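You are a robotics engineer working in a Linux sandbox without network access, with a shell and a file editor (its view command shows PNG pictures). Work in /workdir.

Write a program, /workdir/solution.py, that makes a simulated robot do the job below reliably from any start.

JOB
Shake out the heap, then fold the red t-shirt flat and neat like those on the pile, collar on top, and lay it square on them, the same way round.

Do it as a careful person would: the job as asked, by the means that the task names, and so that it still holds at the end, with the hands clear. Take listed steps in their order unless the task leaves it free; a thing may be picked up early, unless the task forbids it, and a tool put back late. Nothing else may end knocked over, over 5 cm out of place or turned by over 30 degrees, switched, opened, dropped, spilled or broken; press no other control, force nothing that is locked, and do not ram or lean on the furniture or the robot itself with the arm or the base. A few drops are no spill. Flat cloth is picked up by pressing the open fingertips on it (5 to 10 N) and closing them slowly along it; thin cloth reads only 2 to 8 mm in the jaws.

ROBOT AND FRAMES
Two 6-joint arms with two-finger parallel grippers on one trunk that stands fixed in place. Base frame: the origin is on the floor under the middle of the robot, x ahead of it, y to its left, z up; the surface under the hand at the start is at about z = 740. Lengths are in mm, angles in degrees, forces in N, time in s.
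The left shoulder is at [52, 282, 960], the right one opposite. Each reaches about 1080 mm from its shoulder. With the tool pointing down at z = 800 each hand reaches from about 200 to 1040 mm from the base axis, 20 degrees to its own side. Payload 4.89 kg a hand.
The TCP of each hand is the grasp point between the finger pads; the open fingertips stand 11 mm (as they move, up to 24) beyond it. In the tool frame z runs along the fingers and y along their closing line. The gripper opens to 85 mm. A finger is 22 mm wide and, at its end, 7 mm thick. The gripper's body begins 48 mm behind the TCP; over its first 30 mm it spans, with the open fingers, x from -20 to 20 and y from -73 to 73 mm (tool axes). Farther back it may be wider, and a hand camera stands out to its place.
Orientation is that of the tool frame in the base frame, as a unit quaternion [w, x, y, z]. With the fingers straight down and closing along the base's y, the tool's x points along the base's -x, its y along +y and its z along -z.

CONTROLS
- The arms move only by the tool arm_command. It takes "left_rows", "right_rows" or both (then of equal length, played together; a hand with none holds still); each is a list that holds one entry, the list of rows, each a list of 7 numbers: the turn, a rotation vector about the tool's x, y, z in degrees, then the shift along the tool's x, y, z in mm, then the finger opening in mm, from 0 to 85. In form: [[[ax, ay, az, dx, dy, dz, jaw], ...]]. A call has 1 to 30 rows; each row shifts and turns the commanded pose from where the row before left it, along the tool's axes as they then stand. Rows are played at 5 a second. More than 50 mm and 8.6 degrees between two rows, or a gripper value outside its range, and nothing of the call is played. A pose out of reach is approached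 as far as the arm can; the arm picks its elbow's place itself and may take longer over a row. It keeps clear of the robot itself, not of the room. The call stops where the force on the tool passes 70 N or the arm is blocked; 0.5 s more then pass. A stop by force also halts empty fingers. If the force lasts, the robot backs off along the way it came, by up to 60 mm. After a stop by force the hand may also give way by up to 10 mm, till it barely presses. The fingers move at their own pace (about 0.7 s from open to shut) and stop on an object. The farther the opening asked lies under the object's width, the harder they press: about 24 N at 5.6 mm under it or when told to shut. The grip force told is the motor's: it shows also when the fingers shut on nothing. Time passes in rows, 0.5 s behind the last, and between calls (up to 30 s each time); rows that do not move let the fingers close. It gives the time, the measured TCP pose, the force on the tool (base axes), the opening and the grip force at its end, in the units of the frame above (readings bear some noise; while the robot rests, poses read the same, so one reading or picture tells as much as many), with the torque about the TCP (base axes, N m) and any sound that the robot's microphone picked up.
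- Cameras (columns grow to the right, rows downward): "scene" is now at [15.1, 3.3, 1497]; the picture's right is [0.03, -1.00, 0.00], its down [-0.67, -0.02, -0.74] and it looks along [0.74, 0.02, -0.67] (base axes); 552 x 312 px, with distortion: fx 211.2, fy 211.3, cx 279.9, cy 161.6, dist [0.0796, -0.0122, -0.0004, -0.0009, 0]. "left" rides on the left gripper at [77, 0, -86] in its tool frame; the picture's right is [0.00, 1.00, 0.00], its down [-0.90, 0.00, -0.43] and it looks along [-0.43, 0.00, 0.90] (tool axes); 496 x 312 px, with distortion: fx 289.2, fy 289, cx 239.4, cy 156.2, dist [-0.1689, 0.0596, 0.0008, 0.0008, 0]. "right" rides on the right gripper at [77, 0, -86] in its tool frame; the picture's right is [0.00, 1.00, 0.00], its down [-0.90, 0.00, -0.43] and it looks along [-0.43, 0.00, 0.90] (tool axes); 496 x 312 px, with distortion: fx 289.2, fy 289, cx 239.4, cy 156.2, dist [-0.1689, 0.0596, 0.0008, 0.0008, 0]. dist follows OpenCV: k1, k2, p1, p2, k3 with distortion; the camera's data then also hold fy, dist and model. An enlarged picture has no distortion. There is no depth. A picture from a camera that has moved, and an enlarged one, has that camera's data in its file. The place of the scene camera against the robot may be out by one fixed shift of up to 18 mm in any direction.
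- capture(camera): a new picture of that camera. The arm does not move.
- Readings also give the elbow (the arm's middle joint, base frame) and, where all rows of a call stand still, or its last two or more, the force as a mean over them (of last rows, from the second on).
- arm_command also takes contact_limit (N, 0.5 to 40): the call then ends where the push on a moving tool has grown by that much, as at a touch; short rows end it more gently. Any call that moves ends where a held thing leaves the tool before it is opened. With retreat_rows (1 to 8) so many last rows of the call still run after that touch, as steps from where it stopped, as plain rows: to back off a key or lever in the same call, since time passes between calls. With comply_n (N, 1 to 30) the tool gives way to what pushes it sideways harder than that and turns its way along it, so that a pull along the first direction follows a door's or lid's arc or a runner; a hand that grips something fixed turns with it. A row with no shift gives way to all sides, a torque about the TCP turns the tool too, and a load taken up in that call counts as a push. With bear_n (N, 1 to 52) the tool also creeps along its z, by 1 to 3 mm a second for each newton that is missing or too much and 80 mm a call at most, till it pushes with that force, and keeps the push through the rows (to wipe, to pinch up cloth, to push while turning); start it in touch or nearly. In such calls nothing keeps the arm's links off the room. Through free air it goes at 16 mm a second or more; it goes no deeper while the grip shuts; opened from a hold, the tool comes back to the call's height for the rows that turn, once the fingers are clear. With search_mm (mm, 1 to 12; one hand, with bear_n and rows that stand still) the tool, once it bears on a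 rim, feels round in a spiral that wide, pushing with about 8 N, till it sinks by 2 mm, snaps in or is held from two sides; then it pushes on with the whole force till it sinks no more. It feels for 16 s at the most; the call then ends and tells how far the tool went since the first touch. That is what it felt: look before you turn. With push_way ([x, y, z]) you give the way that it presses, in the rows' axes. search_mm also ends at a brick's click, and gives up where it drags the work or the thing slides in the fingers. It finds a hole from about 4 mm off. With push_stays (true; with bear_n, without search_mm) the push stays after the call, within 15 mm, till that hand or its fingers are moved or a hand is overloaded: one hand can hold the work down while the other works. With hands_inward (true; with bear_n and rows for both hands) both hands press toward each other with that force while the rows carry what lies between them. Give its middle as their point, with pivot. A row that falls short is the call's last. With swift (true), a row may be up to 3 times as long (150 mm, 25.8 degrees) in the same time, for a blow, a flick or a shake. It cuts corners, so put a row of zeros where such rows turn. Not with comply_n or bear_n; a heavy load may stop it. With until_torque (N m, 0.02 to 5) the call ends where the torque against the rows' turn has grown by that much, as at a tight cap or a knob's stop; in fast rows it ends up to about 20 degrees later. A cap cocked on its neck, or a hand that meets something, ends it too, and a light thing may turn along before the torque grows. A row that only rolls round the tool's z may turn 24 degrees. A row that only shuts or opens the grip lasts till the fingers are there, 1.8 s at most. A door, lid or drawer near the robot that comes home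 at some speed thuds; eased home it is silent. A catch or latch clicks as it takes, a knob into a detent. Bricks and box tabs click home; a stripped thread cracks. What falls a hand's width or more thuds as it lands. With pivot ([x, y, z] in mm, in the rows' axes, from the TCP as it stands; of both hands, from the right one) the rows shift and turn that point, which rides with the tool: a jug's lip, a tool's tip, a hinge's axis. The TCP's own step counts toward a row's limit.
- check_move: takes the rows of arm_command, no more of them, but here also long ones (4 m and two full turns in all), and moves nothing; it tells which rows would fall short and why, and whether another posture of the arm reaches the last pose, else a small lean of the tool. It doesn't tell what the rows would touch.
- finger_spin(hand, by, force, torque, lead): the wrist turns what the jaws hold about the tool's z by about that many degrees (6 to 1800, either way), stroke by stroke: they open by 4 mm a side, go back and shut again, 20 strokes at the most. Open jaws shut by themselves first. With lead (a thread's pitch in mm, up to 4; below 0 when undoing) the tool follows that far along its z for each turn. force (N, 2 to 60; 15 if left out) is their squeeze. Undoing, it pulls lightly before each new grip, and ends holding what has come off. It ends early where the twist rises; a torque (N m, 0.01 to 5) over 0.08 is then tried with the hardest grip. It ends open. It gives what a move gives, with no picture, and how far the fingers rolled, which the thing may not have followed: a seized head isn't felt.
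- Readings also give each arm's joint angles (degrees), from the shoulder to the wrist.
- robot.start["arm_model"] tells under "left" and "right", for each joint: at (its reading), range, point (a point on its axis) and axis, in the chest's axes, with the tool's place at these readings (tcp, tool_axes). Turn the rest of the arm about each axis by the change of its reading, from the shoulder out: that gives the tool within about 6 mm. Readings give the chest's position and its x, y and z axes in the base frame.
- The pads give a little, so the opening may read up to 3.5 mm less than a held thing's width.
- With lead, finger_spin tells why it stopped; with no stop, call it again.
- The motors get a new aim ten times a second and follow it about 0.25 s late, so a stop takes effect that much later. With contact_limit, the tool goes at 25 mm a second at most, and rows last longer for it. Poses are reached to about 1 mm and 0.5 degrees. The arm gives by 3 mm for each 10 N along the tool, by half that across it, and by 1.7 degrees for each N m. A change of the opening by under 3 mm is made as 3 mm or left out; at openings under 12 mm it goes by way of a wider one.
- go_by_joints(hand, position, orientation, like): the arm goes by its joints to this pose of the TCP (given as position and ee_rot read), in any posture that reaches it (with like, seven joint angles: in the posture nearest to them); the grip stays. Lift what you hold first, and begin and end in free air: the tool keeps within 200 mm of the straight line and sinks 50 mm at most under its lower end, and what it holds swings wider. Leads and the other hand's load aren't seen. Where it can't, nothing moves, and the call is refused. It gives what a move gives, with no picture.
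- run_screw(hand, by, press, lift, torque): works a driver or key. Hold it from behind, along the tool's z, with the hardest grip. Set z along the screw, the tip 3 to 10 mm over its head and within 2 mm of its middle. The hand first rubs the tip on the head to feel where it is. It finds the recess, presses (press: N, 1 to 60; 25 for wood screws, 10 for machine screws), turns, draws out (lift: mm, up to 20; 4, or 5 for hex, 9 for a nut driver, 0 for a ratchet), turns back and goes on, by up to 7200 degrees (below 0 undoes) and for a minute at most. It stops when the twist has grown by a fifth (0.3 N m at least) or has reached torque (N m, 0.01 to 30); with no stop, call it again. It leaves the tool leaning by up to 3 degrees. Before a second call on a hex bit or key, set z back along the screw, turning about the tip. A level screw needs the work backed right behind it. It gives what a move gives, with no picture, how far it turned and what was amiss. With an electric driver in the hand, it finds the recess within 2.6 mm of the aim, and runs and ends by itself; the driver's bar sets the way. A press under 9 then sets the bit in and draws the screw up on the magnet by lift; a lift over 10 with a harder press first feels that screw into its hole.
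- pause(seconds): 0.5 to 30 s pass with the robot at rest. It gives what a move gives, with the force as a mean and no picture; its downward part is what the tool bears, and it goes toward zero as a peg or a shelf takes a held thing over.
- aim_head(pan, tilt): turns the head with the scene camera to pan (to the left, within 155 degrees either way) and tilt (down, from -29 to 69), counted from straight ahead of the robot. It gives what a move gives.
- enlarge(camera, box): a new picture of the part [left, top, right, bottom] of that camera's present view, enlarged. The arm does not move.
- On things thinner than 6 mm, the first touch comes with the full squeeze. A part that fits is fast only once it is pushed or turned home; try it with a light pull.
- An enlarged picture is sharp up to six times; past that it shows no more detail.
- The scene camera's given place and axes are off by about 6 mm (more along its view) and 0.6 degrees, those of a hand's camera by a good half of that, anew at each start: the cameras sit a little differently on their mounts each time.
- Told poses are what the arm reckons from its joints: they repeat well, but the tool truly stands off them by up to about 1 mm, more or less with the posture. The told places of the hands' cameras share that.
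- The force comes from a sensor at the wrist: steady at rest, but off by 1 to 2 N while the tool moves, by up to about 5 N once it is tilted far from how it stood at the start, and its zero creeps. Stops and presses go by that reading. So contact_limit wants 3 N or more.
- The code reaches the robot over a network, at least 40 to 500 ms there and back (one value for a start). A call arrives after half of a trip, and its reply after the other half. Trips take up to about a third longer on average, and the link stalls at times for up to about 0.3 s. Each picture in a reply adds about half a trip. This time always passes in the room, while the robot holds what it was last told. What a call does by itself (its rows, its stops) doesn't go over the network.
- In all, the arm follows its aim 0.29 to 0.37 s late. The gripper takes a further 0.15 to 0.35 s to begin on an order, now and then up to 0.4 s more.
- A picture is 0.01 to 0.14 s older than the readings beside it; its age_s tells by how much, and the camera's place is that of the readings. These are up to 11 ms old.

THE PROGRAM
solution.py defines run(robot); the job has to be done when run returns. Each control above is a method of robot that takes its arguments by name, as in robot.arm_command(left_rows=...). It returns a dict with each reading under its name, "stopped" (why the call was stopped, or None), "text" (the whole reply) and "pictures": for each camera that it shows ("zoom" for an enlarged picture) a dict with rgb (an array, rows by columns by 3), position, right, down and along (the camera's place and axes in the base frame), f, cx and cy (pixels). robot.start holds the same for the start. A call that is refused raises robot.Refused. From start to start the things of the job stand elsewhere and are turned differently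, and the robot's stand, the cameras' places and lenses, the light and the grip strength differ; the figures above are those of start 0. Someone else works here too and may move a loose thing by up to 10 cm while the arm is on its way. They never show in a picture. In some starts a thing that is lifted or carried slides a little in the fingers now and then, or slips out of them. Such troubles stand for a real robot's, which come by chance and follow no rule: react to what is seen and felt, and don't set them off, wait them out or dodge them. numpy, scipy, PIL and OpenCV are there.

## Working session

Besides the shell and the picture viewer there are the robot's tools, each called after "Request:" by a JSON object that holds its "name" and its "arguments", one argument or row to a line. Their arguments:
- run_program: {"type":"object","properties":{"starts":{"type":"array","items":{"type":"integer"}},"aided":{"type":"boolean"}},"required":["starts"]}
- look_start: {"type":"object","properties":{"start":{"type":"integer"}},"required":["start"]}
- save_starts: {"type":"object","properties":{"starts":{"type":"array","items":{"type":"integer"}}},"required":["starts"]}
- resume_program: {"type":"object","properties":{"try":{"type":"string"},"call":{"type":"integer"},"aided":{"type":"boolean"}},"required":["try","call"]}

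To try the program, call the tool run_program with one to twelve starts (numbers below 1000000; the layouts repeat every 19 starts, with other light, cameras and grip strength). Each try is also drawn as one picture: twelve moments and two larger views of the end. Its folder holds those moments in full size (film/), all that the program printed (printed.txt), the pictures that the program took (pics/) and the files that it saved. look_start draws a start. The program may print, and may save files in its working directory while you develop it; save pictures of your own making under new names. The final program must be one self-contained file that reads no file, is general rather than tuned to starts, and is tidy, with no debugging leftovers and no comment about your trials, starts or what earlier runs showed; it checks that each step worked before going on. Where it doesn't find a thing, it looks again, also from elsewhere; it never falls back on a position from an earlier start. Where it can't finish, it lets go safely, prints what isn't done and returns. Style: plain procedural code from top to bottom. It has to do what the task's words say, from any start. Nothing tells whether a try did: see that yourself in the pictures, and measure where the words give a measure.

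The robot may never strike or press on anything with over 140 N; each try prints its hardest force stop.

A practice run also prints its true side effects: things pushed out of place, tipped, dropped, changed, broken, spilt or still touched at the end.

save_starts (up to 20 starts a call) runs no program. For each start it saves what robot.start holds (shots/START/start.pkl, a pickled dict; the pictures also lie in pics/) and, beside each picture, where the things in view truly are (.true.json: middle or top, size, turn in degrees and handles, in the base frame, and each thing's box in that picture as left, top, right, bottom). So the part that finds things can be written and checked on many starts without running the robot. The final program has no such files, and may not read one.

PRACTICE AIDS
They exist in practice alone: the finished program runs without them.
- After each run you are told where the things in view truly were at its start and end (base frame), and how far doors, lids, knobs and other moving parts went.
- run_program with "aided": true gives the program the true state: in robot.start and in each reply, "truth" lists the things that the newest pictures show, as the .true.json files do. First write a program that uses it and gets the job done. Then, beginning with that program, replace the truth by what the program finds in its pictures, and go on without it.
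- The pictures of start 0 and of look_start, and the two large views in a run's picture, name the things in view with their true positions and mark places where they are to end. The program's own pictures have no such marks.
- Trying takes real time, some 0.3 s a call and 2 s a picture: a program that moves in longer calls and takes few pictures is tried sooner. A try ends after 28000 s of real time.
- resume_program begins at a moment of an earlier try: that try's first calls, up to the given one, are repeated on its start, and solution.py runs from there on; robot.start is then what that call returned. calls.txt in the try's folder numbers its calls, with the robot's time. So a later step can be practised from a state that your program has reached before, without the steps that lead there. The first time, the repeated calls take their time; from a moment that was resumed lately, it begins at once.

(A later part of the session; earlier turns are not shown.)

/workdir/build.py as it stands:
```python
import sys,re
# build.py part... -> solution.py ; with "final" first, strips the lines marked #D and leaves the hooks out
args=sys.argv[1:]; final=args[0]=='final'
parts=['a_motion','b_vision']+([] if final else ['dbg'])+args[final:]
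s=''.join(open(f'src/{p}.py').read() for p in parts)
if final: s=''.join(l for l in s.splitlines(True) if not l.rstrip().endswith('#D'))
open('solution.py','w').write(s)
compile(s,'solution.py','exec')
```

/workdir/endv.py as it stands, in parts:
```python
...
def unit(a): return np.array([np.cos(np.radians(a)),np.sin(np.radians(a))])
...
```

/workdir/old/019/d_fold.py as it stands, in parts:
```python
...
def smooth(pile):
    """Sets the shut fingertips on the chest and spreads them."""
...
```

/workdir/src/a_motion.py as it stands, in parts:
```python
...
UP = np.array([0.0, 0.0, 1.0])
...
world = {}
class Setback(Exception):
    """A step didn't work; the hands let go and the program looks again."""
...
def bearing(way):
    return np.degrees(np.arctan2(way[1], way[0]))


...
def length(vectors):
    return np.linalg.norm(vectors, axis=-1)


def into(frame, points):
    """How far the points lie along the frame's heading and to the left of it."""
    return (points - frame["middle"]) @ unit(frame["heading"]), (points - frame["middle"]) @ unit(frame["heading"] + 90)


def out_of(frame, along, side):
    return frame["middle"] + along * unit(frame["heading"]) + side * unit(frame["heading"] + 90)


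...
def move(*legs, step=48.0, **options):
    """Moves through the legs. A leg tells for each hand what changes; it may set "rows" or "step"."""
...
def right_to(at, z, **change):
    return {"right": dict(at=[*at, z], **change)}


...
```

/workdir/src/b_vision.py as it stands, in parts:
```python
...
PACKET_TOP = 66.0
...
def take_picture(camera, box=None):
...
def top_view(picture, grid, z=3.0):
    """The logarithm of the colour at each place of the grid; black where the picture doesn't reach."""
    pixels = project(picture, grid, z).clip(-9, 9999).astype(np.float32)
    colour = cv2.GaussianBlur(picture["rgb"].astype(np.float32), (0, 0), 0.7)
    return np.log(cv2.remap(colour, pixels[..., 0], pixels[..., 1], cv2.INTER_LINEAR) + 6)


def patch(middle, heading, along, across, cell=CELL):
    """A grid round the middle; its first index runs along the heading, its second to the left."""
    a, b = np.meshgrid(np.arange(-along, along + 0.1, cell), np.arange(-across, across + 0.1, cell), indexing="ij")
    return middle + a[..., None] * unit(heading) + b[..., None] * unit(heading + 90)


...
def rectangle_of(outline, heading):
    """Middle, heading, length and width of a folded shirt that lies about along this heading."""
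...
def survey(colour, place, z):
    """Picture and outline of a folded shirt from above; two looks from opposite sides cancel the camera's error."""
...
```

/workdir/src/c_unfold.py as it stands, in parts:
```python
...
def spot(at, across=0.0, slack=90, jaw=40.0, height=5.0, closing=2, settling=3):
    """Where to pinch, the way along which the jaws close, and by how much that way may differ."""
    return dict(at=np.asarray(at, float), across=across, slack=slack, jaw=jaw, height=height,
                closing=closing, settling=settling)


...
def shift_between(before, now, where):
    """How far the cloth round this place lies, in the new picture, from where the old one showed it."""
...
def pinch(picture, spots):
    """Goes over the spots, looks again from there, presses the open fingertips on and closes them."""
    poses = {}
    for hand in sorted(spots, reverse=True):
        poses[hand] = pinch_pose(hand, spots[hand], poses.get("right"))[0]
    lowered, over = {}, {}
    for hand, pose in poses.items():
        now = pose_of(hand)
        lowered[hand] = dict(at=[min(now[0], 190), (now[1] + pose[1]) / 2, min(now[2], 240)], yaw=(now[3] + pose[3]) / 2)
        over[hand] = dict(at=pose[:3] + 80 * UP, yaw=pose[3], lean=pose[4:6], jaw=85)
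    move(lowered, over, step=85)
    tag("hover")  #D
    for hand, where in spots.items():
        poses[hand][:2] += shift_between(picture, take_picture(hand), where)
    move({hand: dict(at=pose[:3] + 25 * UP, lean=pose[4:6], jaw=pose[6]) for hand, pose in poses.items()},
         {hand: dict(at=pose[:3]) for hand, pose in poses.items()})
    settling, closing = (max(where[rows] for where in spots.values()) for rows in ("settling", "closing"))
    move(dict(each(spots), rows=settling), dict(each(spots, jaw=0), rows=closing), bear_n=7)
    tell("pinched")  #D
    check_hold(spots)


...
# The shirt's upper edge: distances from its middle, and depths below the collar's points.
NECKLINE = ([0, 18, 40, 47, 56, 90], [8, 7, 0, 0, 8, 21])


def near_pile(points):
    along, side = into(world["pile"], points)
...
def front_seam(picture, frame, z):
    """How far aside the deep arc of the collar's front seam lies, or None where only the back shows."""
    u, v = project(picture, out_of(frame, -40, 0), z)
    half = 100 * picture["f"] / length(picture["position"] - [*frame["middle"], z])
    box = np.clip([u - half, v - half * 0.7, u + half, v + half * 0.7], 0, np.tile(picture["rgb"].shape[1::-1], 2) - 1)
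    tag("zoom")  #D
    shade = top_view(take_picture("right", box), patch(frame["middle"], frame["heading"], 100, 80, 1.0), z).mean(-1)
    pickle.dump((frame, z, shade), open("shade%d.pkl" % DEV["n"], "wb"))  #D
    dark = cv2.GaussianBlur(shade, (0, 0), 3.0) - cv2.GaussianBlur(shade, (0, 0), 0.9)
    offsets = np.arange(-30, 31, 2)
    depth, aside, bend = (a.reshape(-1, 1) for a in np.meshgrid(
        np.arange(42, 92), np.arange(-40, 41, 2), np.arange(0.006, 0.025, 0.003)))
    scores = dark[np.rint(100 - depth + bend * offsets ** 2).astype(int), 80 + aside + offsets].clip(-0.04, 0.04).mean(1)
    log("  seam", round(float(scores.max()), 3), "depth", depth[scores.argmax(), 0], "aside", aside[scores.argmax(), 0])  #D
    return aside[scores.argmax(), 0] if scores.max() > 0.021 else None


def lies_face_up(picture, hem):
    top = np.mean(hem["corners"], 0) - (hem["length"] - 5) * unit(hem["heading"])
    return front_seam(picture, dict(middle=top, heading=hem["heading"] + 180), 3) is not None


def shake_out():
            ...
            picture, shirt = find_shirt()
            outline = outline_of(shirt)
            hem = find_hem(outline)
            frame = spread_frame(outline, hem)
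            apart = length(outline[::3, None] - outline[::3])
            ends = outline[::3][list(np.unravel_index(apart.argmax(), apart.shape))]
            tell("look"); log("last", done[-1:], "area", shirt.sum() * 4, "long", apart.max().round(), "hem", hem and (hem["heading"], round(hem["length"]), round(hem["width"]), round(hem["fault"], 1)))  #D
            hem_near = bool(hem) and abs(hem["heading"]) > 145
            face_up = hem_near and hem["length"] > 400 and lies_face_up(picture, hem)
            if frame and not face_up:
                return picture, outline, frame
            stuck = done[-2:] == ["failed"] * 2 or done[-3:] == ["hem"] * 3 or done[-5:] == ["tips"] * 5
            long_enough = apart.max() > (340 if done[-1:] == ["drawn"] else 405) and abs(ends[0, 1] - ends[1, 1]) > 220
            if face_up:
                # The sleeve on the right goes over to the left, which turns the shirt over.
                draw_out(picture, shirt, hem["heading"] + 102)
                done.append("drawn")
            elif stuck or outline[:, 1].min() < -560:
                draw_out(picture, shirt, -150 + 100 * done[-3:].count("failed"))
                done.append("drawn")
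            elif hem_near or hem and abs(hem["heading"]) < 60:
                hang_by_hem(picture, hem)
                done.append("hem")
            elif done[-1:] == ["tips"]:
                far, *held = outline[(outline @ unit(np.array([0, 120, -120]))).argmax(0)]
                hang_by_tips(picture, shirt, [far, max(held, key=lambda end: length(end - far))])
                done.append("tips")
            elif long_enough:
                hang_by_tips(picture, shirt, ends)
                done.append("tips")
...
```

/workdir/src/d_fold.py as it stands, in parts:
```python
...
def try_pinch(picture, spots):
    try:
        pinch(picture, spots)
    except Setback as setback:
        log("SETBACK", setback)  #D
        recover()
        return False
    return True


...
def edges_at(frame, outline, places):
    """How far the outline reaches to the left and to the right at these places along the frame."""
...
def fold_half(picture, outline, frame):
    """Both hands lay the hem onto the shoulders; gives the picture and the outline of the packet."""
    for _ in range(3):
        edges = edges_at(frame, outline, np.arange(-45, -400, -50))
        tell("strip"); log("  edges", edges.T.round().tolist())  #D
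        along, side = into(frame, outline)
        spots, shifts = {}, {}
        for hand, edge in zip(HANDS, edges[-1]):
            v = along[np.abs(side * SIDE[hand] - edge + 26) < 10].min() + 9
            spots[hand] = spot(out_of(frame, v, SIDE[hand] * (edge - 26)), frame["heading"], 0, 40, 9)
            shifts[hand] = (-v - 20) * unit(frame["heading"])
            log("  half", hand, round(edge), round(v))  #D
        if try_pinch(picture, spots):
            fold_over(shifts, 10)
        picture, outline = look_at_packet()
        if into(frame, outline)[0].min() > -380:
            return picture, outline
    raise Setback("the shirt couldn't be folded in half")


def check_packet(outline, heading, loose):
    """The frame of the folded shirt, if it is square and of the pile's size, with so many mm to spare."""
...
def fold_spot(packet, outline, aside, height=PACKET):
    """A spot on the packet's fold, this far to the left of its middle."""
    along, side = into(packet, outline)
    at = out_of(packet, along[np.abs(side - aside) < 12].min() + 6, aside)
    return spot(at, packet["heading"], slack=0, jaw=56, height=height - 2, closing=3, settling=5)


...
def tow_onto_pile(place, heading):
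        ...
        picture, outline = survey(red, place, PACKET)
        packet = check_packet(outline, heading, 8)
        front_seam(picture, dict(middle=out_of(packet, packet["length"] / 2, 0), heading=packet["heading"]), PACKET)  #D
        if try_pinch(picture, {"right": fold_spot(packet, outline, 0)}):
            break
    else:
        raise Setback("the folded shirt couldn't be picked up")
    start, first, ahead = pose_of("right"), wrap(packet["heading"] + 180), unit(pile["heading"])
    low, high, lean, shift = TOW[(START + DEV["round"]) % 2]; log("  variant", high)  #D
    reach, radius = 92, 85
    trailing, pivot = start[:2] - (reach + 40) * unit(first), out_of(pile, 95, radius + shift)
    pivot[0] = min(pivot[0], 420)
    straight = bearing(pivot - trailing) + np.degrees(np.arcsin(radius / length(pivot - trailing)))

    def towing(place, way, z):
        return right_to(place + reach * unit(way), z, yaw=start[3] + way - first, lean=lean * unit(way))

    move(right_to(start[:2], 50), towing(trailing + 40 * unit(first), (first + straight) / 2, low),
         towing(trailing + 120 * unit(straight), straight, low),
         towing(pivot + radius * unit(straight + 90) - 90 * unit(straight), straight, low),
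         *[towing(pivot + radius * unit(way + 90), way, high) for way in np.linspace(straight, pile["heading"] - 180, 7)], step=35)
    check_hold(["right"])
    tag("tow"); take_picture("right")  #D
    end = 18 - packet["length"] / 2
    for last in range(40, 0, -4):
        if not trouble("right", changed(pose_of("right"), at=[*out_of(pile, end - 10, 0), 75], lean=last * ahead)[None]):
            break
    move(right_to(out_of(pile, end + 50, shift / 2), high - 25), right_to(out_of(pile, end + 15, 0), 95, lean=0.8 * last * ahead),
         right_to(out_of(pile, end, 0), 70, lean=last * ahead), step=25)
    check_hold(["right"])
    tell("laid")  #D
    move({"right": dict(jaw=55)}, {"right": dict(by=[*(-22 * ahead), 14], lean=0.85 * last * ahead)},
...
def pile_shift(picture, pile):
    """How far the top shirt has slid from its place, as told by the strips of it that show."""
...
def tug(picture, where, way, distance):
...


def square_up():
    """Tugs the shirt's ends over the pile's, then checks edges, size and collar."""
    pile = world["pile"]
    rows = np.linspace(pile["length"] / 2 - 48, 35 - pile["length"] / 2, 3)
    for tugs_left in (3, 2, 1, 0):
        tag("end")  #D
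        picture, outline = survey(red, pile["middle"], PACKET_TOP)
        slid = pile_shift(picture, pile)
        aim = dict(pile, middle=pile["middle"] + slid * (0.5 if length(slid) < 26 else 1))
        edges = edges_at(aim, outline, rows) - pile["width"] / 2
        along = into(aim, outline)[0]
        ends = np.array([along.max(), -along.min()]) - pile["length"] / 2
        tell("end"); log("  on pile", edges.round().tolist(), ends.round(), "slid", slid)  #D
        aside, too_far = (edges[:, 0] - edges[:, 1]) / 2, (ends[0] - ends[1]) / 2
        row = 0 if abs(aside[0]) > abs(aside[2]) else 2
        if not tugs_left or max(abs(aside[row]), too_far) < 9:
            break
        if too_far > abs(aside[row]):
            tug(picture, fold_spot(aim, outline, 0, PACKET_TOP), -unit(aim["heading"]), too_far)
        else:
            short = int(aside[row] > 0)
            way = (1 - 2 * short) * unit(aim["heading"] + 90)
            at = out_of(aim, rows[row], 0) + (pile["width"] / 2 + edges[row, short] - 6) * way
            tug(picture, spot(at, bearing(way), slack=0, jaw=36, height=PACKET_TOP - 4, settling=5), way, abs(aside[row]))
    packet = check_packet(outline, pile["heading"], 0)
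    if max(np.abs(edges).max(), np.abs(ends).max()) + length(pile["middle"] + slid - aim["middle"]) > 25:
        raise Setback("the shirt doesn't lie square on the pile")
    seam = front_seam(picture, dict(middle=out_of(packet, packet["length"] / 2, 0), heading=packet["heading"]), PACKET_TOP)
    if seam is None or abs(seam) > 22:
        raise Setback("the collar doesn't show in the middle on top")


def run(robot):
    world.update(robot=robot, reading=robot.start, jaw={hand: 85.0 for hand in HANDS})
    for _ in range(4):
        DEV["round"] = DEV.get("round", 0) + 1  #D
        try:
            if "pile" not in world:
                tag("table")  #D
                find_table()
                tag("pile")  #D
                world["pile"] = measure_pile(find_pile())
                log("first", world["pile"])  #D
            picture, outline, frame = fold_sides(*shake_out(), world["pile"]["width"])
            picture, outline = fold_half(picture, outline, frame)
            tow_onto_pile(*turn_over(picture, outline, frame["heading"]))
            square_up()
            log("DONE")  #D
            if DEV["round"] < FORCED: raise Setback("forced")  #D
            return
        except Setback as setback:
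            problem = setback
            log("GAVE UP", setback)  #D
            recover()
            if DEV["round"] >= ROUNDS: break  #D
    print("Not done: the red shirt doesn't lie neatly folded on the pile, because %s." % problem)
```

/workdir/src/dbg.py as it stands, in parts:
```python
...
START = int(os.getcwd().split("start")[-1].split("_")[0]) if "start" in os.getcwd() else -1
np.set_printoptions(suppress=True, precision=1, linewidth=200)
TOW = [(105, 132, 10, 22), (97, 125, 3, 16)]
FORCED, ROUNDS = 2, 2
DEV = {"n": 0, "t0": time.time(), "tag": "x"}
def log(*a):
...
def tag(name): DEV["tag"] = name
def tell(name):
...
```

```bash
cd /workdir && mkdir -p old/026 && cp src/*.py old/026/ && python - <<'EOF'
import re
def sub(f, a, b, n=1):
    s=open(f).read()
    assert s.count(a)==n, (f,a,s.count(a))
    open(f,'w').write(s.replace(a,b))
c='src/c_unfold.py'; d='src/d_fold.py'
# 5: one look serves two hands that pinch side by side
sub(c,'''    for hand, where in spots.items():
        poses[hand][:2] += shift_between(picture, take_picture(hand), where)
''','''    side_by_side = len(spots) == 2 and length(spots["left"]["at"] - spots["right"]["at"]) < 200
    for hand, pose in poses.items():
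        if hand == "right" or not side_by_side:
            shift = shift_between(picture, take_picture(hand), spots[hand])
        pose[:2] += shift
''')
# 4
sub(c,'''    """How far aside the deep arc of the collar's front seam lies, or None where only the back shows."""''',
      '''    """How clearly the deep arc of the collar's front seam shows, and how far aside it lies."""''')
sub(c,'''    shade = top_view(take_picture("right", box), patch(frame["middle"], frame["heading"], 100, 80, 1.0), z).mean(-1)
''','''    close_up = dict(take_picture("right", box), position=picture["position"])
    shade = top_view(close_up, patch(frame["middle"], frame["heading"], 100, 80, 1.0), z).mean(-1)
''')
sub(c,'''    return aside[scores.argmax(), 0] if scores.max() > 0.021 else None
''','''    return scores.max(), aside[scores.argmax(), 0]
''')
sub(c,'''    return front_seam(picture, dict(middle=top, heading=hem["heading"] + 180), 3) is not None
''','''    clearness, aside = front_seam(picture, dict(middle=top, heading=hem["heading"] + 180), 3)
    return clearness > SEAM_SHOWS and abs(aside) < 27
''')
sub(c,'''NECKLINE = ([0, 18, 40, 47, 56, 90], [8, 7, 0, 0, 8, 21])
''','''NECKLINE = ([0, 18, 40, 47, 56, 90], [8, 7, 0, 0, 8, 21])
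# By what share the collar's seam is darker than the cloth beside it where it shows, and where it lies smooth.
SEAM_SHOWS, SEAM_SMOOTH = 0.021, 0.031
''')
sub(c,'hem["length"] > 400 and lies','hem["length"] > 380 and lies')
sub(c,'''            stuck = done[-2:] == ["failed"] * 2 or done[-3:] == ["hem"] * 3 or done[-5:] == ["tips"] * 5
''','''            hem_in_reach = hem_near or bool(hem) and abs(hem["heading"]) < 60
            stuck = done[-2:] == ["failed"] * 2 or done[-3:] == ["hem"] * 3 or done[-5:] == ["tips"] * 5 and not hem_in_reach
''')
sub(c,'''            elif hem_near or hem and abs(hem["heading"]) < 60:
''','''            elif hem_in_reach:
''')
# 3
sub(d,'(-v - 20) * unit','(-v - 26) * unit')
# 1
sub(d,'''    low, high, lean, shift = TOW[(START + DEV["round"]) % 2]; log("  variant", high)  #D
    reach, radius = 92, 85
''','''    reach, radius, shift, low, high = 92, 85, 22, 105, 132
''')
sub(d,'lean=lean * unit(way))\n\n    move(right_to(start[:2], 50)','lean=10 * unit(way))\n\n    move(right_to(start[:2], 50)')
sub(d,'end = 18 - packet','end = 12 - packet')
# 2
s=open(d).read()
a=s.index('def square_up():'); b=s.index('def run(robot):')
s=s[:a]+'''def square_up():
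    """Tugs the shirt's edges over the pile's and its collar smooth, then checks edges, size and collar."""
    pile = world["pile"]
    rows = np.linspace(pile["length"] / 2 - 48, 35 - pile["length"] / 2, 3)
    smoothings_left = 2
    for tugs_left in (4, 3, 2, 1, 0):
        tag("end")  #D
        picture, outline = survey(red, pile["middle"], PACKET_TOP)
        packet = rectangle_of(outline, pile["heading"])
        clearness, seam_aside = front_seam(picture, dict(packet, middle=out_of(packet, packet["length"] / 2, 0)), PACKET_TOP)
        slid = pile_shift(picture, pile)
        aim = dict(pile, middle=pile["middle"] + slid * (0.5 if length(slid) < 26 else 1))
        edges = edges_at(aim, outline, rows) - pile["width"] / 2
        along = into(aim, outline)[0]
        ends = np.array([along.max(), -along.min()]) - pile["length"] / 2
        tell("end"); log("  on pile", edges.round().tolist(), ends.round(), "slid", slid)  #D
        aside, too_far = (edges[:, 0] - edges[:, 1]) / 2, (ends[0] - ends[1]) / 2
        row = 0 if abs(aside[0]) > abs(aside[2]) else 2
        distance = abs(aside[row])
        if not tugs_left:
            break
        if too_far > max(16, distance):
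            tug(picture, fold_spot(aim, outline, 0, PACKET_TOP), -unit(aim["heading"]), too_far - 12)
            continue
        if distance < 9:
            if clearness > SEAM_SMOOTH or not smoothings_left:
                break
            row, distance, smoothings_left = 0, 12, smoothings_left - 1
        short = int(aside[row] > 0)
        way = (1 - 2 * short) * unit(aim["heading"] + 90)
        at = out_of(aim, rows[row], 0) + (pile["width"] / 2 + edges[row, short] - 6) * way
        tug(picture, spot(at, bearing(way), slack=0, jaw=36, height=PACKET_TOP - 4, settling=5), way, distance)
    check_packet(outline, pile["heading"], 0)
    if max(np.abs(edges).max(), np.abs(ends).max()) + length(pile["middle"] + slid - aim["middle"]) > 25:
        raise Setback("the shirt doesn't lie square on the pile")
    if clearness < SEAM_SHOWS or abs(seam_aside) > 22:
        raise Setback("the collar doesn't show in the middle on top")


'''+s[b:]
s=s.replace('''    for _ in range(4):
        DEV["round"]''','''    for _ in range(3):
        DEV["round"]''')
s=s.replace('''        except Setback as setback:
            problem = setback''','''        except (Setback, ValueError) as setback:
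            # A ValueError comes of an outline that lacks the part looked for.
            problem = setback if isinstance(setback, Setback) else "the shirt's shape wasn't made out"''')
s=s.replace('''            log("GAVE UP", setback)  #D''','''            import traceback; log("GAVE UP", setback, "" if isinstance(setback, Setback) else traceback.format_exc())  #D''')
open(d,'w').write(s)
sub('src/dbg.py','TOW = [(105, 132, 10, 22), (97, 125, 3, 16)]\nFORCED, ROUNDS = 2, 2','FORCED, ROUNDS = 1, 2')
EOF
python build.py c_unfold d_fold && cat dry.py | head -70; cat fake.py | head -80
```

```text
import sys,time,os; sys.path.insert(0,'/workdir'); os.makedirs('/tmp/f',exist_ok=True); os.chdir('/tmp/f'); os.system('rm -f /tmp/f/*')
from fake import *; import solution as S
class End(BaseException): pass
fs=S.front_seam
def seam(p,f,z):
    fs(p,f,z); return 0 if z>10 else None
S.front_seam=seam
lg=S.log
def log(*a):
    lg(*a)
    if a[0]=='GAVE UP': raise End
S.log=log
for st in (range(19) if sys.argv[1]=='all' else map(int,sys.argv[1].split(','))):
    S.START=st; S.world.clear(); S.DEV.pop('round',0); r=Scripted(st,PILES[(st+int(os.environ.get('P',0)))%19]); t=time.time(); os.system('rm -f log.txt')
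    try: S.run(r)
    except End: pass
    L=open('log.txt').read().splitlines()
    print('start',st,'cpu %.1f'%(time.time()-t),'sim %.0f'%r.r['time_s'],'stage',r.stage,[l.split(' r ')[1].split('F')[0] for l in L if 'laid' in l][-1:])
    for l in L:
        if len(sys.argv)>2 or any(k in l for k in ('tight','SETB','GAVE','attempt')) and 'forced' not in l: print('   ',l[:190])
"""A kinematic stand-in for the robot: plays rows, takes no pictures of its own."""
import numpy as np, pickle
from scipy.spatial.transform import Rotation as Rot
O={0:(0,0),1:(50,-250),2:(-50,50),3:(0,-150),4:(0,-150),5:(-50,-250),10:(-50,-250),6:(0,-300),7:(-50,-50),12:(-50,-50),13:(-50,-50),8:(0,-100),14:(0,-100),17:(0,-100),9:(-100,50),11:(50,-250),15:(0,0),16:(0,100),18:(0,0)}
class Fake:
    class Refused(Exception): pass
    def __init__(s,start):
        s.start=pickle.load(open(f'/workdir/shots/{start}/start.pkl','rb')); s.r={k:v for k,v in s.start.items()}; s.r['text']=''; s.r['stopped']=None; s.corner=np.array([300+O[start][0],150+O[start][1],740.])
    def arm_command(s,**k):
        for h in ('left','right'):
            if h+'_rows' not in k: continue
            rows=k[h+'_rows'][0]; assert 1<=len(rows)<=30
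            w,x,y,z=s.r[h+'_ee_rot']; R=Rot.from_quat([x,y,z,w]); p=np.array(s.r[h+'_position'],float); m=3 if k.get('swift') else 1
            for r in rows:
                assert np.linalg.norm(r[:3])<=8.6*m and np.linalg.norm(r[3:6])<=50*m and 0<=r[6]<=85,r
                p=p+R.apply(r[3:6]); R=R*Rot.from_rotvec(r[:3],degrees=True)
            x,y,z,w=R.as_quat(); s.r=dict(s.r); s.r[h+'_ee_rot']=[w,x,y,z]; s.r[h+'_position']=list(p); s.r[h+'_finger_gap']=max(rows[-1][6],3.0)
        s.r['time_s']+=len(rows)*0.2+0.7
        return s.r
    def capture(s,camera): return dict(s.r,pictures={camera:s.start['pictures'][camera]})
    def enlarge(s,camera,box): return dict(s.r,pictures={'zoom':s.start['pictures'][camera]})
import cv2
def poly_flat(c,h,pts):
    a=np.array([np.cos(np.radians(h)),np.sin(np.radians(h))]); l=np.array([-a[1],a[0]])
    return np.array([np.array(c)-v*a+u*l for u,v in pts])
def sym(half): return half+[(-u,v) for u,v in half[::-1]]
N=[(0,8),(18,7),(40,0),(47,0),(56,8),(90,21)]
H0=N+[(133,40),(225,105),(185,185),(157,175),(157,435),(0,435)]
H1=N+[(133,40),(225,105),(185,185),(157,175),(90,435),(0,435)]
H2=N+[(90,435),(0,435)]
def two(l,r): return l+[(-u,v) for u,v in r[::-1]]
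PACK=sym(N[:-1]+[(86,20),(86,218),(0,218)]); LAID=sym(N[:-1]+[(68,14),(86,218),(0,218)])
class Scripted(Fake):
    def __init__(s,start,pile=(290,-660,0)):
        super().__init__(start); s.corner=s.corner+[4,-10,0]; s.stage=0; s.pile=pile; C=(470,-182)
        s.shapes=[np.array([(425,-185),(470,-230),(590,-200),(590,-30),(470,-60),(440,-130),(460,-150)]),
          np.array([(290,-40),(150,-150),(70,-450),(230,-330)]),
          np.array([(70,-30),(60,-470),(270,-380),(368,-385),(362,-170),(200,-70)]),
          poly_flat((-40,-250),180,sym([(0,90),(230,90),(160,190),(157,420),(0,420)]))-[160,0]*0 if 0 else poly_flat((-40,-250),180,sym([(0,90),(230,90),(160,190),(157,420),(0,420)]))]
        s.shapes+=[poly_flat(C,11,two(l,r)) for l,r in ((H0,H0),(H0,H1),(H1,H1),(H1,H2),(H2,H2))]+[poly_flat(C,11,PACK),poly_flat((116,-140),145,PACK)]+[np.array([(0,0),(1,1),(0,1)])]*9
    def arm_command(s,**k):
        was=[s.r[h+'_finger_gap'] for h in('left','right')]; r=super().arm_command(**k)
        if any(w<5 and r[h+'_finger_gap']>10 for w,h in zip(was,('left','right'))): s.stage+=1
        return r
    def aim_head(s,**k): return s.r
    def enlarge(s,camera,box): return dict(s.r,pictures={'zoom':s.capture(camera)['pictures'][camera]})
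    def capture(s,camera):
        if camera=='scene': return super().capture(camera)
        w,x,y,z=s.r[camera+'_ee_rot']; R=Rot.from_quat([x,y,z,w])
        p=dict(position=s.r[camera+'_position']+R.apply([77,0,-86]),right=R.apply([0,1,0]),down=R.apply([-0.9026,0,-0.4305]),along=R.apply([-0.4305,0,0.9026]),f=270.,cx=240.,cy=156.)
        u,v=np.meshgrid(np.arange(496),np.arange(312)); d=p['along']+((u-240)/270)[...,None]*p['right']+((v-156)/270)[...,None]*p['down']
        im=np.full((312,496,3),120,np.uint8)
        def paint(poly,z,col):
            q=(p['position']+d*((740+z-p['position'][2])/np.minimum(d[...,2],-1e-3))[...,None]-s.corner)[...,:2]
            m=np.zeros((1600,1600),np.uint8); cv2.fillPoly(m,[np.round(np.array(poly)+[500,1300]).astype(np.int32)],1)
            k=np.clip(q+[500,1300],0,1599).astype(int); im[m[k[...,1],k[...,0]]>0]=col
        paint([(0,0),(596,0),(596,-1200),(0,-1200)],0,(225,185,130)); paint(s.shapes[min(s.stage,len(s.shapes)-1)],3,(220,95,80))
        h=s.pile[2]; paint(poly_flat(np.array(s.pile[:2])+116*np.array([np.cos(np.radians(h)),np.sin(np.radians(h))]),h,PACK),44,(70,110,170))
        if s.stage>10: paint(poly_flat(np.array(s.pile[:2])+116*np.array([np.cos(np.radians(h)),np.sin(np.radians(h))]),h,LAID),62,(220,95,80))
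        return dict(s.r,pictures={camera:dict(p,rgb=im)})

PILES={0:(336,-659,20.7),1:(181,-684,29),2:(262,-648,8),3:(317,-667,-3),4:(170,-654,-17),5:(264,-676,6),6:(288,-615,18.6),7:(283,-656,22),8:(228,-617,-23),9:(227,-683,15),10:(221,-668,0),11:(260,-720,-4),12:(262,-612,-30),13:(291,-720,-13),14:(229,-638,-2),15:(264,-634,-13),16:(321,-698,-11),17:(233,-715,21),18:(313,-633,-8)}
```

```bash
cd /workdir && sed -i 's/fs(p,f,z); return 0 if z>10 else None/fs(p,f,z); return (0.04,0) if z>10 else (0.0,0)/' dry.py && timeout 550 python dry.py all 2>&1 | tail -40
```

```text
start 0 cpu 6.4 sim 207 stage 11 ['[ 259 -691   70  -69   37   14] ']
start 1 cpu 5.6 sim 207 stage 11 ['[ 108 -725   70  -61   35   19] ']
start 2 cpu 7.1 sim 206 stage 11 ['[ 178 -661   70  -82   16    2] ']
start 3 cpu 5.4 sim 208 stage 11 ['[ 234 -664   70  -93   40   -2] ']
start 4 cpu 4.5 sim 206 stage 11 ['[  90 -630   70 -107   23   -7] ']
start 5 cpu 6.5 sim 210 stage 11 ['[ 179 -684   70  -84   40    4] ']
start 6 cpu 4.7 sim 209 stage 11 ['[ 209 -644   70  -71   38   13] ']
start 7 cpu 6.4 sim 210 stage 11 ['[ 204 -689   70  -68   37   15] ']
start 8 cpu 4.6 sim 207 stage 11 ['[ 152 -585   70 -113   22   -9] ']
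start 9 cpu 4.7 sim 207 stage 11 ['[ 145 -706   70  -75    8    2] ']
start 10 cpu 5.9 sim 210 stage 11 ['[ 137 -667   70  -90   40    0] ']
start 11 cpu 5.0 sim 210 stage 11 ['[ 177 -714   70  -94   40   -3] ']
start 12 cpu 8.4 sim 211 stage 11 ['[ 188 -571   70 -120   17  -10] ']
start 13 cpu 6.4 sim 211 stage 11 ['[ 208 -702   70 -103   31   -7] ']
    [190.8]   tight right 5 [ 538. -663.  132.   37.   10.   -8.    0.]
start 14 cpu 4.0 sim 206 stage 11 ['[ 145 -635   70  -92   28   -1] ']
start 15 cpu 4.2 sim 208 stage 11 ['[ 183 -616   70 -103   27   -6] ']
start 16 cpu 4.4 sim 207 stage 11 ['[ 239 -683   70 -101   39   -8] ']
start 17 cpu 4.0 sim 206 stage 11 ['[ 156 -747   70  -69   37   14] ']
start 18 cpu 6.1 sim 209 stage 11 ['[ 230 -622   70  -98   40   -6] ']
```

Request:
{"name": "run_program", "arguments": {
  "starts": [126,127,128,129,130,131,132,114,115,119,123,124],
  "aided": true
}}

```text
start 126: the program ran to its end; ended at 772 s after 373 calls; force stops 3, the hardest at 70 N; side effects: none; picture: runs/027_start126/film.png
truly, at the start (base frame, mm): red t-shirt middle [700.0, -41.0, 772.0], its own corners (two of the hem, then the upper outer ends) [[723.0, 35.0, 741.0], [705.0, -36.0, 741.0], [590.0, -53.0, 741.0], [791.0, -16.0, 741.0]], the middle of its top edge [649.0, -112.0, 745.0], 21% lying open; door middle [764.0, 549.0, 999.0], turned to 0.0 degrees (shut 0.0, open 100.0); folded blue t-shirt middle [520.0, -525.0, 779.0], turned -121.0 degrees; folded yellow t-shirt middle [528.0, -522.0, 758.0], turned -123.0 degrees; white laundry board middle [526.0, -524.0, 744.0], turned -122.0 degrees; light switch rocker middle [834.0, -100.0, 1193.0], turned to 7.0 degrees (shut -7.0, open 7.0)
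truly, at the end (base frame, mm): red t-shirt middle [512.0, -516.0, 803.0], its own corners (two of the hem, then the upper outer ends) [[599.0, -540.0, 797.0], [564.0, -607.0, 797.0], [551.0, -505.0, 804.0], [545.0, -565.0, 804.0]], the middle of its top edge [615.0, -583.0, 792.0], 29% lying open; folded blue t-shirt middle [516.0, -522.0, 779.0], turned -120.0 degrees; folded yellow t-shirt middle [527.0, -521.0, 758.0], turned -123.0 degrees; white laundry board middle [526.0, -524.0, 744.0], turned -122.0 degrees
truly, parts that move: door turns from 0 (shut) to 100 (open) degrees: 0 at the start, 0 to 0 on the way, 0 at the end; light switch rocker turns from -7 (shut) to 7 (open) degrees: 7 at the start, 7 to 7 on the way, 7 at the end

start 127: the program ran to its end; ended at 304 s after 143 calls; force stops 0; side effects: none; picture: runs/027_start127/film.png
truly, at the start (base frame, mm): red t-shirt middle [765.0, -21.0, 772.0], its own corners (two of the hem, then the upper outer ends) [[784.0, 56.0, 741.0], [771.0, -16.0, 741.0], [657.0, -41.0, 741.0], [846.0, 10.0, 746.0]], the middle of its top edge [721.0, -96.0, 745.0], 20% lying open; door middle [764.0, 549.0, 999.0], turned to 0.0 degrees (shut 0.0, open 100.0); light switch rocker middle [834.0, -100.0, 1193.0], turned to 7.0 degrees (shut -7.0, open 7.0)
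truly, at the end (base frame, mm): red t-shirt middle [555.0, -634.0, 805.0], its own corners (two of the hem, then the upper outer ends) [[674.0, -635.0, 801.0], [655.0, -691.0, 798.0], [558.0, -605.0, 799.0], [549.0, -667.0, 804.0]], the middle of its top edge [659.0, -665.0, 806.0], 25% lying open; folded blue t-shirt middle [553.0, -633.0, 779.0], turned -104.0 degrees; folded yellow t-shirt middle [563.0, -633.0, 758.0], turned -107.0 degrees; white laundry board middle [559.0, -630.0, 744.0], turned -105.0 degrees
truly, parts that move: door turns from 0 (shut) to 100 (open) degrees: 0 at the start, 0 to 0 on the way, 0 at the end; light switch rocker turns from -7 (shut) to 7 (open) degrees: 7 at the start, 7 to 7 on the way, 7 at the end

start 128: the program ran to its end; ended at 300 s after 142 calls; force stops 0; side effects: none; picture: runs/027_start128/film.png
truly, at the start (base frame, mm): red t-shirt middle [821.0, -106.0, 772.0], its own corners (two of the hem, then the upper outer ends) [[828.0, -27.0, 741.0], [827.0, -100.0, 741.0], [719.0, -143.0, 741.0], [885.0, -63.0, 744.0]], the middle of its top edge [789.0, -187.0, 745.0], 20% lying open; door middle [814.0, 499.0, 999.0], turned to 0.0 degrees (shut 0.0, open 100.0); light switch rocker middle [884.0, -150.0, 1193.0], turned to 7.0 degrees (shut -7.0, open 7.0)
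truly, at the end (base frame, mm): red t-shirt middle [522.0, -598.0, 806.0], its own corners (two of the hem, then the upper outer ends) [[644.0, -578.0, 791.0], [614.0, -633.0, 803.0], [530.0, -545.0, 803.0], [519.0, -652.0, 804.0]], the middle of its top edge [639.0, -602.0, 799.0], 24% lying open; folded blue t-shirt middle [536.0, -601.0, 779.0], turned -92.0 degrees; folded yellow t-shirt middle [546.0, -600.0, 758.0], turned -95.0 degrees; white laundry board middle [541.0, -597.0, 744.0], turned -94.0 degrees
truly, parts that move: door turns from 0 (shut) to 100 (open) degrees: 0 at the start, 0 to 0 on the way, 0 at the end; light switch rocker turns from -7 (shut) to 7 (open) degrees: 7 at the start, 7 to 7 on the way, 7 at the end

start 129: the program ran to its end; ended at 331 s after 165 calls; force stops 0; side effects: none; picture: runs/027_start129/film.png
truly, at the start (base frame, mm): red t-shirt middle [769.0, 8.0, 772.0], its own corners (two of the hem, then the upper outer ends) [[788.0, 85.0, 741.0], [774.0, 14.0, 741.0], [660.0, -9.0, 741.0], [859.0, 38.0, 741.0]], the middle of its top edge [722.0, -65.0, 745.0], 20% lying open; light switch rocker middle [884.0, -50.0, 1193.0], turned to 7.0 degrees (shut -7.0, open 7.0); folded blue t-shirt middle [574.0, -496.0, 779.0], turned -104.0 degrees; folded yellow t-shirt middle [584.0, -496.0, 758.0], turned -107.0 degrees
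truly, at the end (base frame, mm): red t-shirt middle [567.0, -494.0, 805.0], its own corners (two of the hem, then the upper outer ends) [[667.0, -500.0, 800.0], [652.0, -561.0, 797.0], [580.0, -461.0, 814.0], [620.0, -499.0, 815.0]], the middle of its top edge [681.0, -526.0, 795.0], 27% lying open; folded blue t-shirt middle [573.0, -496.0, 779.0], turned -104.0 degrees; folded yellow t-shirt middle [584.0, -496.0, 758.0], turned -107.0 degrees; white laundry board middle [580.0, -493.0, 744.0], turned -106.0 degrees
truly, parts that move: light switch rocker turns from -7 (shut) to 7 (open) degrees: 7 at the start, 7 to 7 on the way, 7 at the end

start 130: the program ran to its end; ended at 324 s after 131 calls; force stops 0; side effects: none; picture: runs/027_start130/film.png
truly, at the start (base frame, mm): red t-shirt middle [835.0, 140.0, 773.0], its own corners (two of the hem, then the upper outer ends) [[802.0, 211.0, 741.0], [839.0, 148.0, 741.0], [769.0, 55.0, 741.0], [882.0, 221.0, 741.0]], the middle of its top edge [851.0, 53.0, 745.0], 20% lying open; light switch rocker middle [884.0, 50.0, 1193.0], turned to 7.0 degrees (shut -7.0, open 7.0); door middle [814.0, 699.0, 999.0], turned to 0.0 degrees (shut 0.0, open 100.0)
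truly, at the end (base frame, mm): red t-shirt middle [616.0, -461.0, 805.0], its own corners (two of the hem, then the upper outer ends) [[713.0, -464.0, 804.0], [701.0, -543.0, 804.0], [663.0, -508.0, 800.0], [630.0, -513.0, 817.0]], the middle of its top edge [737.0, -475.0, 812.0], 26% lying open; folded blue t-shirt middle [634.0, -465.0, 779.0], turned -103.0 degrees; folded yellow t-shirt middle [644.0, -466.0, 758.0], turned -105.0 degrees; white laundry board middle [640.0, -462.0, 744.0], turned -104.0 degrees
truly, parts that move: light switch rocker turns from -7 (shut) to 7 (open) degrees: 7 at the start, 7 to 7 on the way, 7 at the end; door turns from 0 (shut) to 100 (open) degrees: 0 at the start, 0 to 0 on the way, 0 at the end

start 131: the program ran to its end; ended at 296 s after 132 calls; force stops 0; side effects: none; picture: runs/027_start131/film.png
truly, at the start (base frame, mm): red t-shirt middle [762.0, -68.0, 772.0], its own corners (two of the hem, then the upper outer ends) [[791.0, 6.0, 741.0], [768.0, -64.0, 741.0], [652.0, -73.0, 741.0], [855.0, -50.0, 741.0]], the middle of its top edge [707.0, -135.0, 745.0], 21% lying open; door middle [814.0, 500.0, 999.0], turned to 0.0 degrees (shut 0.0, open 100.0)
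truly, at the end (base frame, mm): red t-shirt middle [527.0, -680.0, 804.0], its own corners (two of the hem, then the upper outer ends) [[601.0, -621.0, 800.0], [638.0, -677.0, 795.0], [518.0, -673.0, 812.0], [575.0, -658.0, 806.0]], the middle of its top edge [645.0, -642.0, 791.0], 27% lying open; folded blue t-shirt middle [543.0, -672.0, 779.0], turned -70.0 degrees; folded yellow t-shirt middle [551.0, -663.0, 758.0], turned -73.0 degrees; white laundry board middle [546.0, -666.0, 744.0], turned -71.0 degrees
truly, parts that move: door turns from 0 (shut) to 100 (open) degrees: 0 at the start, 0 to 0 on the way, 0 at the end; light switch rocker turns from -7 (shut) to 7 (open) degrees: 7 at the start, 7 to 7 on the way, 7 at the end

start 132: the program ran to its end; ended at 320 s after 132 calls; force stops 0; side effects: none; picture: runs/027_start132/film.png
truly, at the start (base frame, mm): red t-shirt middle [829.0, -15.0, 773.0], its own corners (two of the hem, then the upper outer ends) [[823.0, 64.0, 742.0], [835.0, -8.0, 741.0], [734.0, -69.0, 741.0], [882.0, 39.0, 747.0]], the middle of its top edge [811.0, -101.0, 745.0], 19% lying open; folded blue t-shirt middle [621.0, -494.0, 779.0], turned -99.0 degrees; folded yellow t-shirt middle [631.0, -497.0, 758.0], turned -101.0 degrees; white laundry board middle [627.0, -490.0, 744.0], turned -100.0 degrees; light switch rocker middle [884.0, -50.0, 1193.0], turned to 7.0 degrees (shut -7.0, open 7.0)
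truly, at the end (base frame, mm): red t-shirt middle [605.0, -486.0, 804.0], its own corners (two of the hem, then the upper outer ends) [[711.0, -471.0, 802.0], [709.0, -504.0, 800.0], [596.0, -457.0, 806.0], [591.0, -535.0, 806.0]], the middle of its top edge [721.0, -505.0, 797.0], 25% lying open; folded blue t-shirt middle [621.0, -494.0, 779.0], turned -99.0 degrees; folded yellow t-shirt middle [631.0, -497.0, 758.0], turned -101.0 degrees; white laundry board middle [627.0, -490.0, 744.0], turned -100.0 degrees
truly, parts that move: light switch rocker turns from -7 (shut) to 7 (open) degrees: 7 at the start, 7 to 7 on the way, 7 at the end

start 114: the program ran to its end; ended at 253 s after 119 calls; force stops 0; side effects: none; picture: runs/027_start114/film.png
truly, at the start (base frame, mm): red t-shirt middle [818.0, 15.0, 772.0], its own corners (two of the hem, then the upper outer ends) [[806.0, 93.0, 741.0], [821.0, 22.0, 741.0], [725.0, -44.0, 741.0], [885.0, 75.0, 741.0]], the middle of its top edge [804.0, -71.0, 745.0], 20% lying open; light switch rocker middle [884.0, -50.0, 1193.0], turned to 7.0 degrees (shut -7.0, open 7.0); folded blue t-shirt middle [647.0, -519.0, 779.0], turned -71.0 degrees; folded yellow t-shirt middle [656.0, -510.0, 758.0], turned -73.0 degrees
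truly, at the end (base frame, mm): red t-shirt middle [626.0, -524.0, 804.0], its own corners (two of the hem, then the upper outer ends) [[713.0, -464.0, 795.0], [723.0, -522.0, 802.0], [630.0, -483.0, 801.0], [635.0, -510.0, 806.0]], the middle of its top edge [739.0, -479.0, 791.0], 25% lying open; folded blue t-shirt middle [647.0, -519.0, 779.0], turned -71.0 degrees; folded yellow t-shirt middle [656.0, -510.0, 758.0], turned -73.0 degrees; white laundry board middle [650.0, -513.0, 744.0], turned -72.0 degrees
truly, parts that move: light switch rocker turns from -7 (shut) to 7 (open) degrees: 7 at the start, 7 to 7 on the way, 7 at the end

start 115: the program ran to its end; ended at 275 s after 132 calls; force stops 0; side effects: none; picture: runs/027_start115/film.png
truly, at the start (base frame, mm): red t-shirt middle [793.0, -241.0, 772.0], its own corners (two of the hem, then the upper outer ends) [[798.0, -162.0, 741.0], [797.0, -235.0, 741.0], [689.0, -278.0, 741.0], [876.0, -195.0, 741.0]], the middle of its top edge [761.0, -321.0, 745.0], 20% lying open; door middle [864.0, 350.0, 999.0], turned to 0.0 degrees (shut 0.0, open 100.0)
truly, at the end (base frame, mm): red t-shirt middle [520.0, -798.0, 803.0], its own corners (two of the hem, then the upper outer ends) [[601.0, -728.0, 798.0], [626.0, -782.0, 796.0], [530.0, -755.0, 800.0], [532.0, -837.0, 803.0]], the middle of its top edge [633.0, -754.0, 791.0], 28% lying open; folded blue t-shirt middle [536.0, -792.0, 779.0], turned -62.0 degrees; folded yellow t-shirt middle [543.0, -788.0, 758.0], turned -65.0 degrees; white laundry board middle [539.0, -786.0, 744.0], turned -64.0 degrees
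truly, parts that move: door turns from 0 (shut) to 100 (open) degrees: 0 at the start, 0 to 0 on the way, 0 at the end; light switch rocker turns from -7 (shut) to 7 (open) degrees: 7 at the start, 7 to 7 on the way, 7 at the end

start 119: the program ran to its end; ended at 293 s after 132 calls; force stops 0; side effects: none; picture: runs/027_start119/film.png
truly, at the start (base frame, mm): red t-shirt middle [750.0, -168.0, 771.0], its own corners (two of the hem, then the upper outer ends) [[776.0, -96.0, 733.0], [755.0, -164.0, 741.0], [639.0, -177.0, 741.0], [839.0, -145.0, 742.0]], the middle of its top edge [697.0, -238.0, 745.0], 20% lying open; door middle [764.0, 349.0, 999.0], turned to 0.0 degrees (shut 0.0, open 100.0); light switch rocker middle [834.0, -300.0, 1193.0], turned to 7.0 degrees (shut -7.0, open 7.0)
truly, at the end (base frame, mm): red t-shirt middle [513.0, -780.0, 803.0], its own corners (two of the hem, then the upper outer ends) [[607.0, -755.0, 798.0], [614.0, -808.0, 795.0], [526.0, -750.0, 801.0], [528.0, -831.0, 803.0]], the middle of its top edge [631.0, -760.0, 791.0], 26% lying open; folded blue t-shirt middle [525.0, -780.0, 779.0], turned -83.0 degrees; folded yellow t-shirt middle [536.0, -771.0, 758.0], turned -85.0 degrees; white laundry board middle [528.0, -780.0, 744.0], turned -86.0 degrees
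truly, parts that move: door turns from 0 (shut) to 100 (open) degrees: 0 at the start, 0 to 0 on the way, 0 at the end; light switch rocker turns from -7 (shut) to 7 (open) degrees: 7 at the start, 7 to 7 on the way, 7 at the end

start 123: the program ran to its end; ended at 691 s after 303 calls; force stops 2, the hardest at 70 N; side effects: none; picture: runs/027_start123/film.png
truly, at the start (base frame, mm): red t-shirt middle [712.0, 34.0, 772.0], its own corners (two of the hem, then the upper outer ends) [[703.0, 112.0, 741.0], [716.0, 40.0, 741.0], [617.0, -22.0, 741.0], [784.0, 93.0, 741.0]], the middle of its top edge [695.0, -51.0, 745.0], 20% lying open; door middle [714.0, 649.0, 999.0], turned to 0.0 degrees (shut 0.0, open 100.0); light switch rocker middle [784.0, 0.0, 1193.0], turned to 7.0 degrees (shut -7.0, open 7.0); folded blue t-shirt middle [436.0, -492.0, 779.0], turned -77.0 degrees; folded yellow t-shirt middle [446.0, -480.0, 758.0], turned -79.0 degrees; white laundry board middle [440.0, -487.0, 744.0], turned -78.0 degrees
truly, at the end (base frame, mm): red t-shirt middle [422.0, -503.0, 804.0], its own corners (two of the hem, then the upper outer ends) [[506.0, -406.0, 791.0], [528.0, -527.0, 799.0], [448.0, -469.0, 805.0], [429.0, -533.0, 802.0]], the middle of its top edge [535.0, -492.0, 791.0], 27% lying open; folded blue t-shirt middle [436.0, -492.0, 779.0], turned -77.0 degrees; folded yellow t-shirt middle [446.0, -480.0, 758.0], turned -79.0 degrees; white laundry board middle [440.0, -487.0, 744.0], turned -78.0 degrees; door middle [714.0, 649.0, 999.0], turned to 0.0 degrees (shut 0.0, open 100.0)
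truly, parts that move: door turns from 0 (shut) to 100 (open) degrees: 0 at the start, 0 to 0 on the way, 0 at the end; light switch rocker turns from -7 (shut) to 7 (open) degrees: 7 at the start, 7 to 7 on the way, 7 at the end

start 124: the program ran to its end; ended at 1110 s after 469 calls; force stops 0; side effects: none; picture: runs/027_start124/film.png
truly, at the start (base frame, mm): red t-shirt middle [706.0, -274.0, 772.0], its own corners (two of the hem, then the upper outer ends) [[734.0, -200.0, 741.0], [712.0, -270.0, 741.0], [596.0, -279.0, 741.0], [799.0, -255.0, 741.0]], the middle of its top edge [652.0, -342.0, 745.0], 21% lying open; door middle [764.0, 350.0, 999.0], turned to 0.0 degrees (shut 0.0, open 100.0); light switch rocker middle [834.0, -300.0, 1193.0], turned to 7.0 degrees (shut -7.0, open 7.0); folded blue t-shirt middle [481.0, -778.0, 779.0], turned -91.0 degrees; folded yellow t-shirt middle [491.0, -776.0, 758.0], turned -93.0 degrees; white laundry board middle [486.0, -773.0, 744.0], turned -92.0 degrees
truly, at the end (base frame, mm): red t-shirt middle [462.0, -778.0, 805.0], its own corners (two of the hem, then the upper outer ends) [[556.0, -748.0, 809.0], [561.0, -819.0, 800.0], [505.0, -786.0, 821.0], [486.0, -795.0, 820.0]], the middle of its top edge [577.0, -778.0, 793.0], 26% lying open; folded blue t-shirt middle [481.0, -777.0, 779.0], turned -91.0 degrees; folded yellow t-shirt middle [491.0, -776.0, 758.0], turned -93.0 degrees; white laundry board middle [486.0, -773.0, 744.0], turned -92.0 degrees
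truly, parts that move: door turns from 0 (shut) to 100 (open) degrees: 0 at the start, 0 to 0 on the way, 0 at the end; light switch rocker turns from -7 (shut) to 7 (open) degrees: 7 at the start, 7 to 7 on the way, 7 at the end
```

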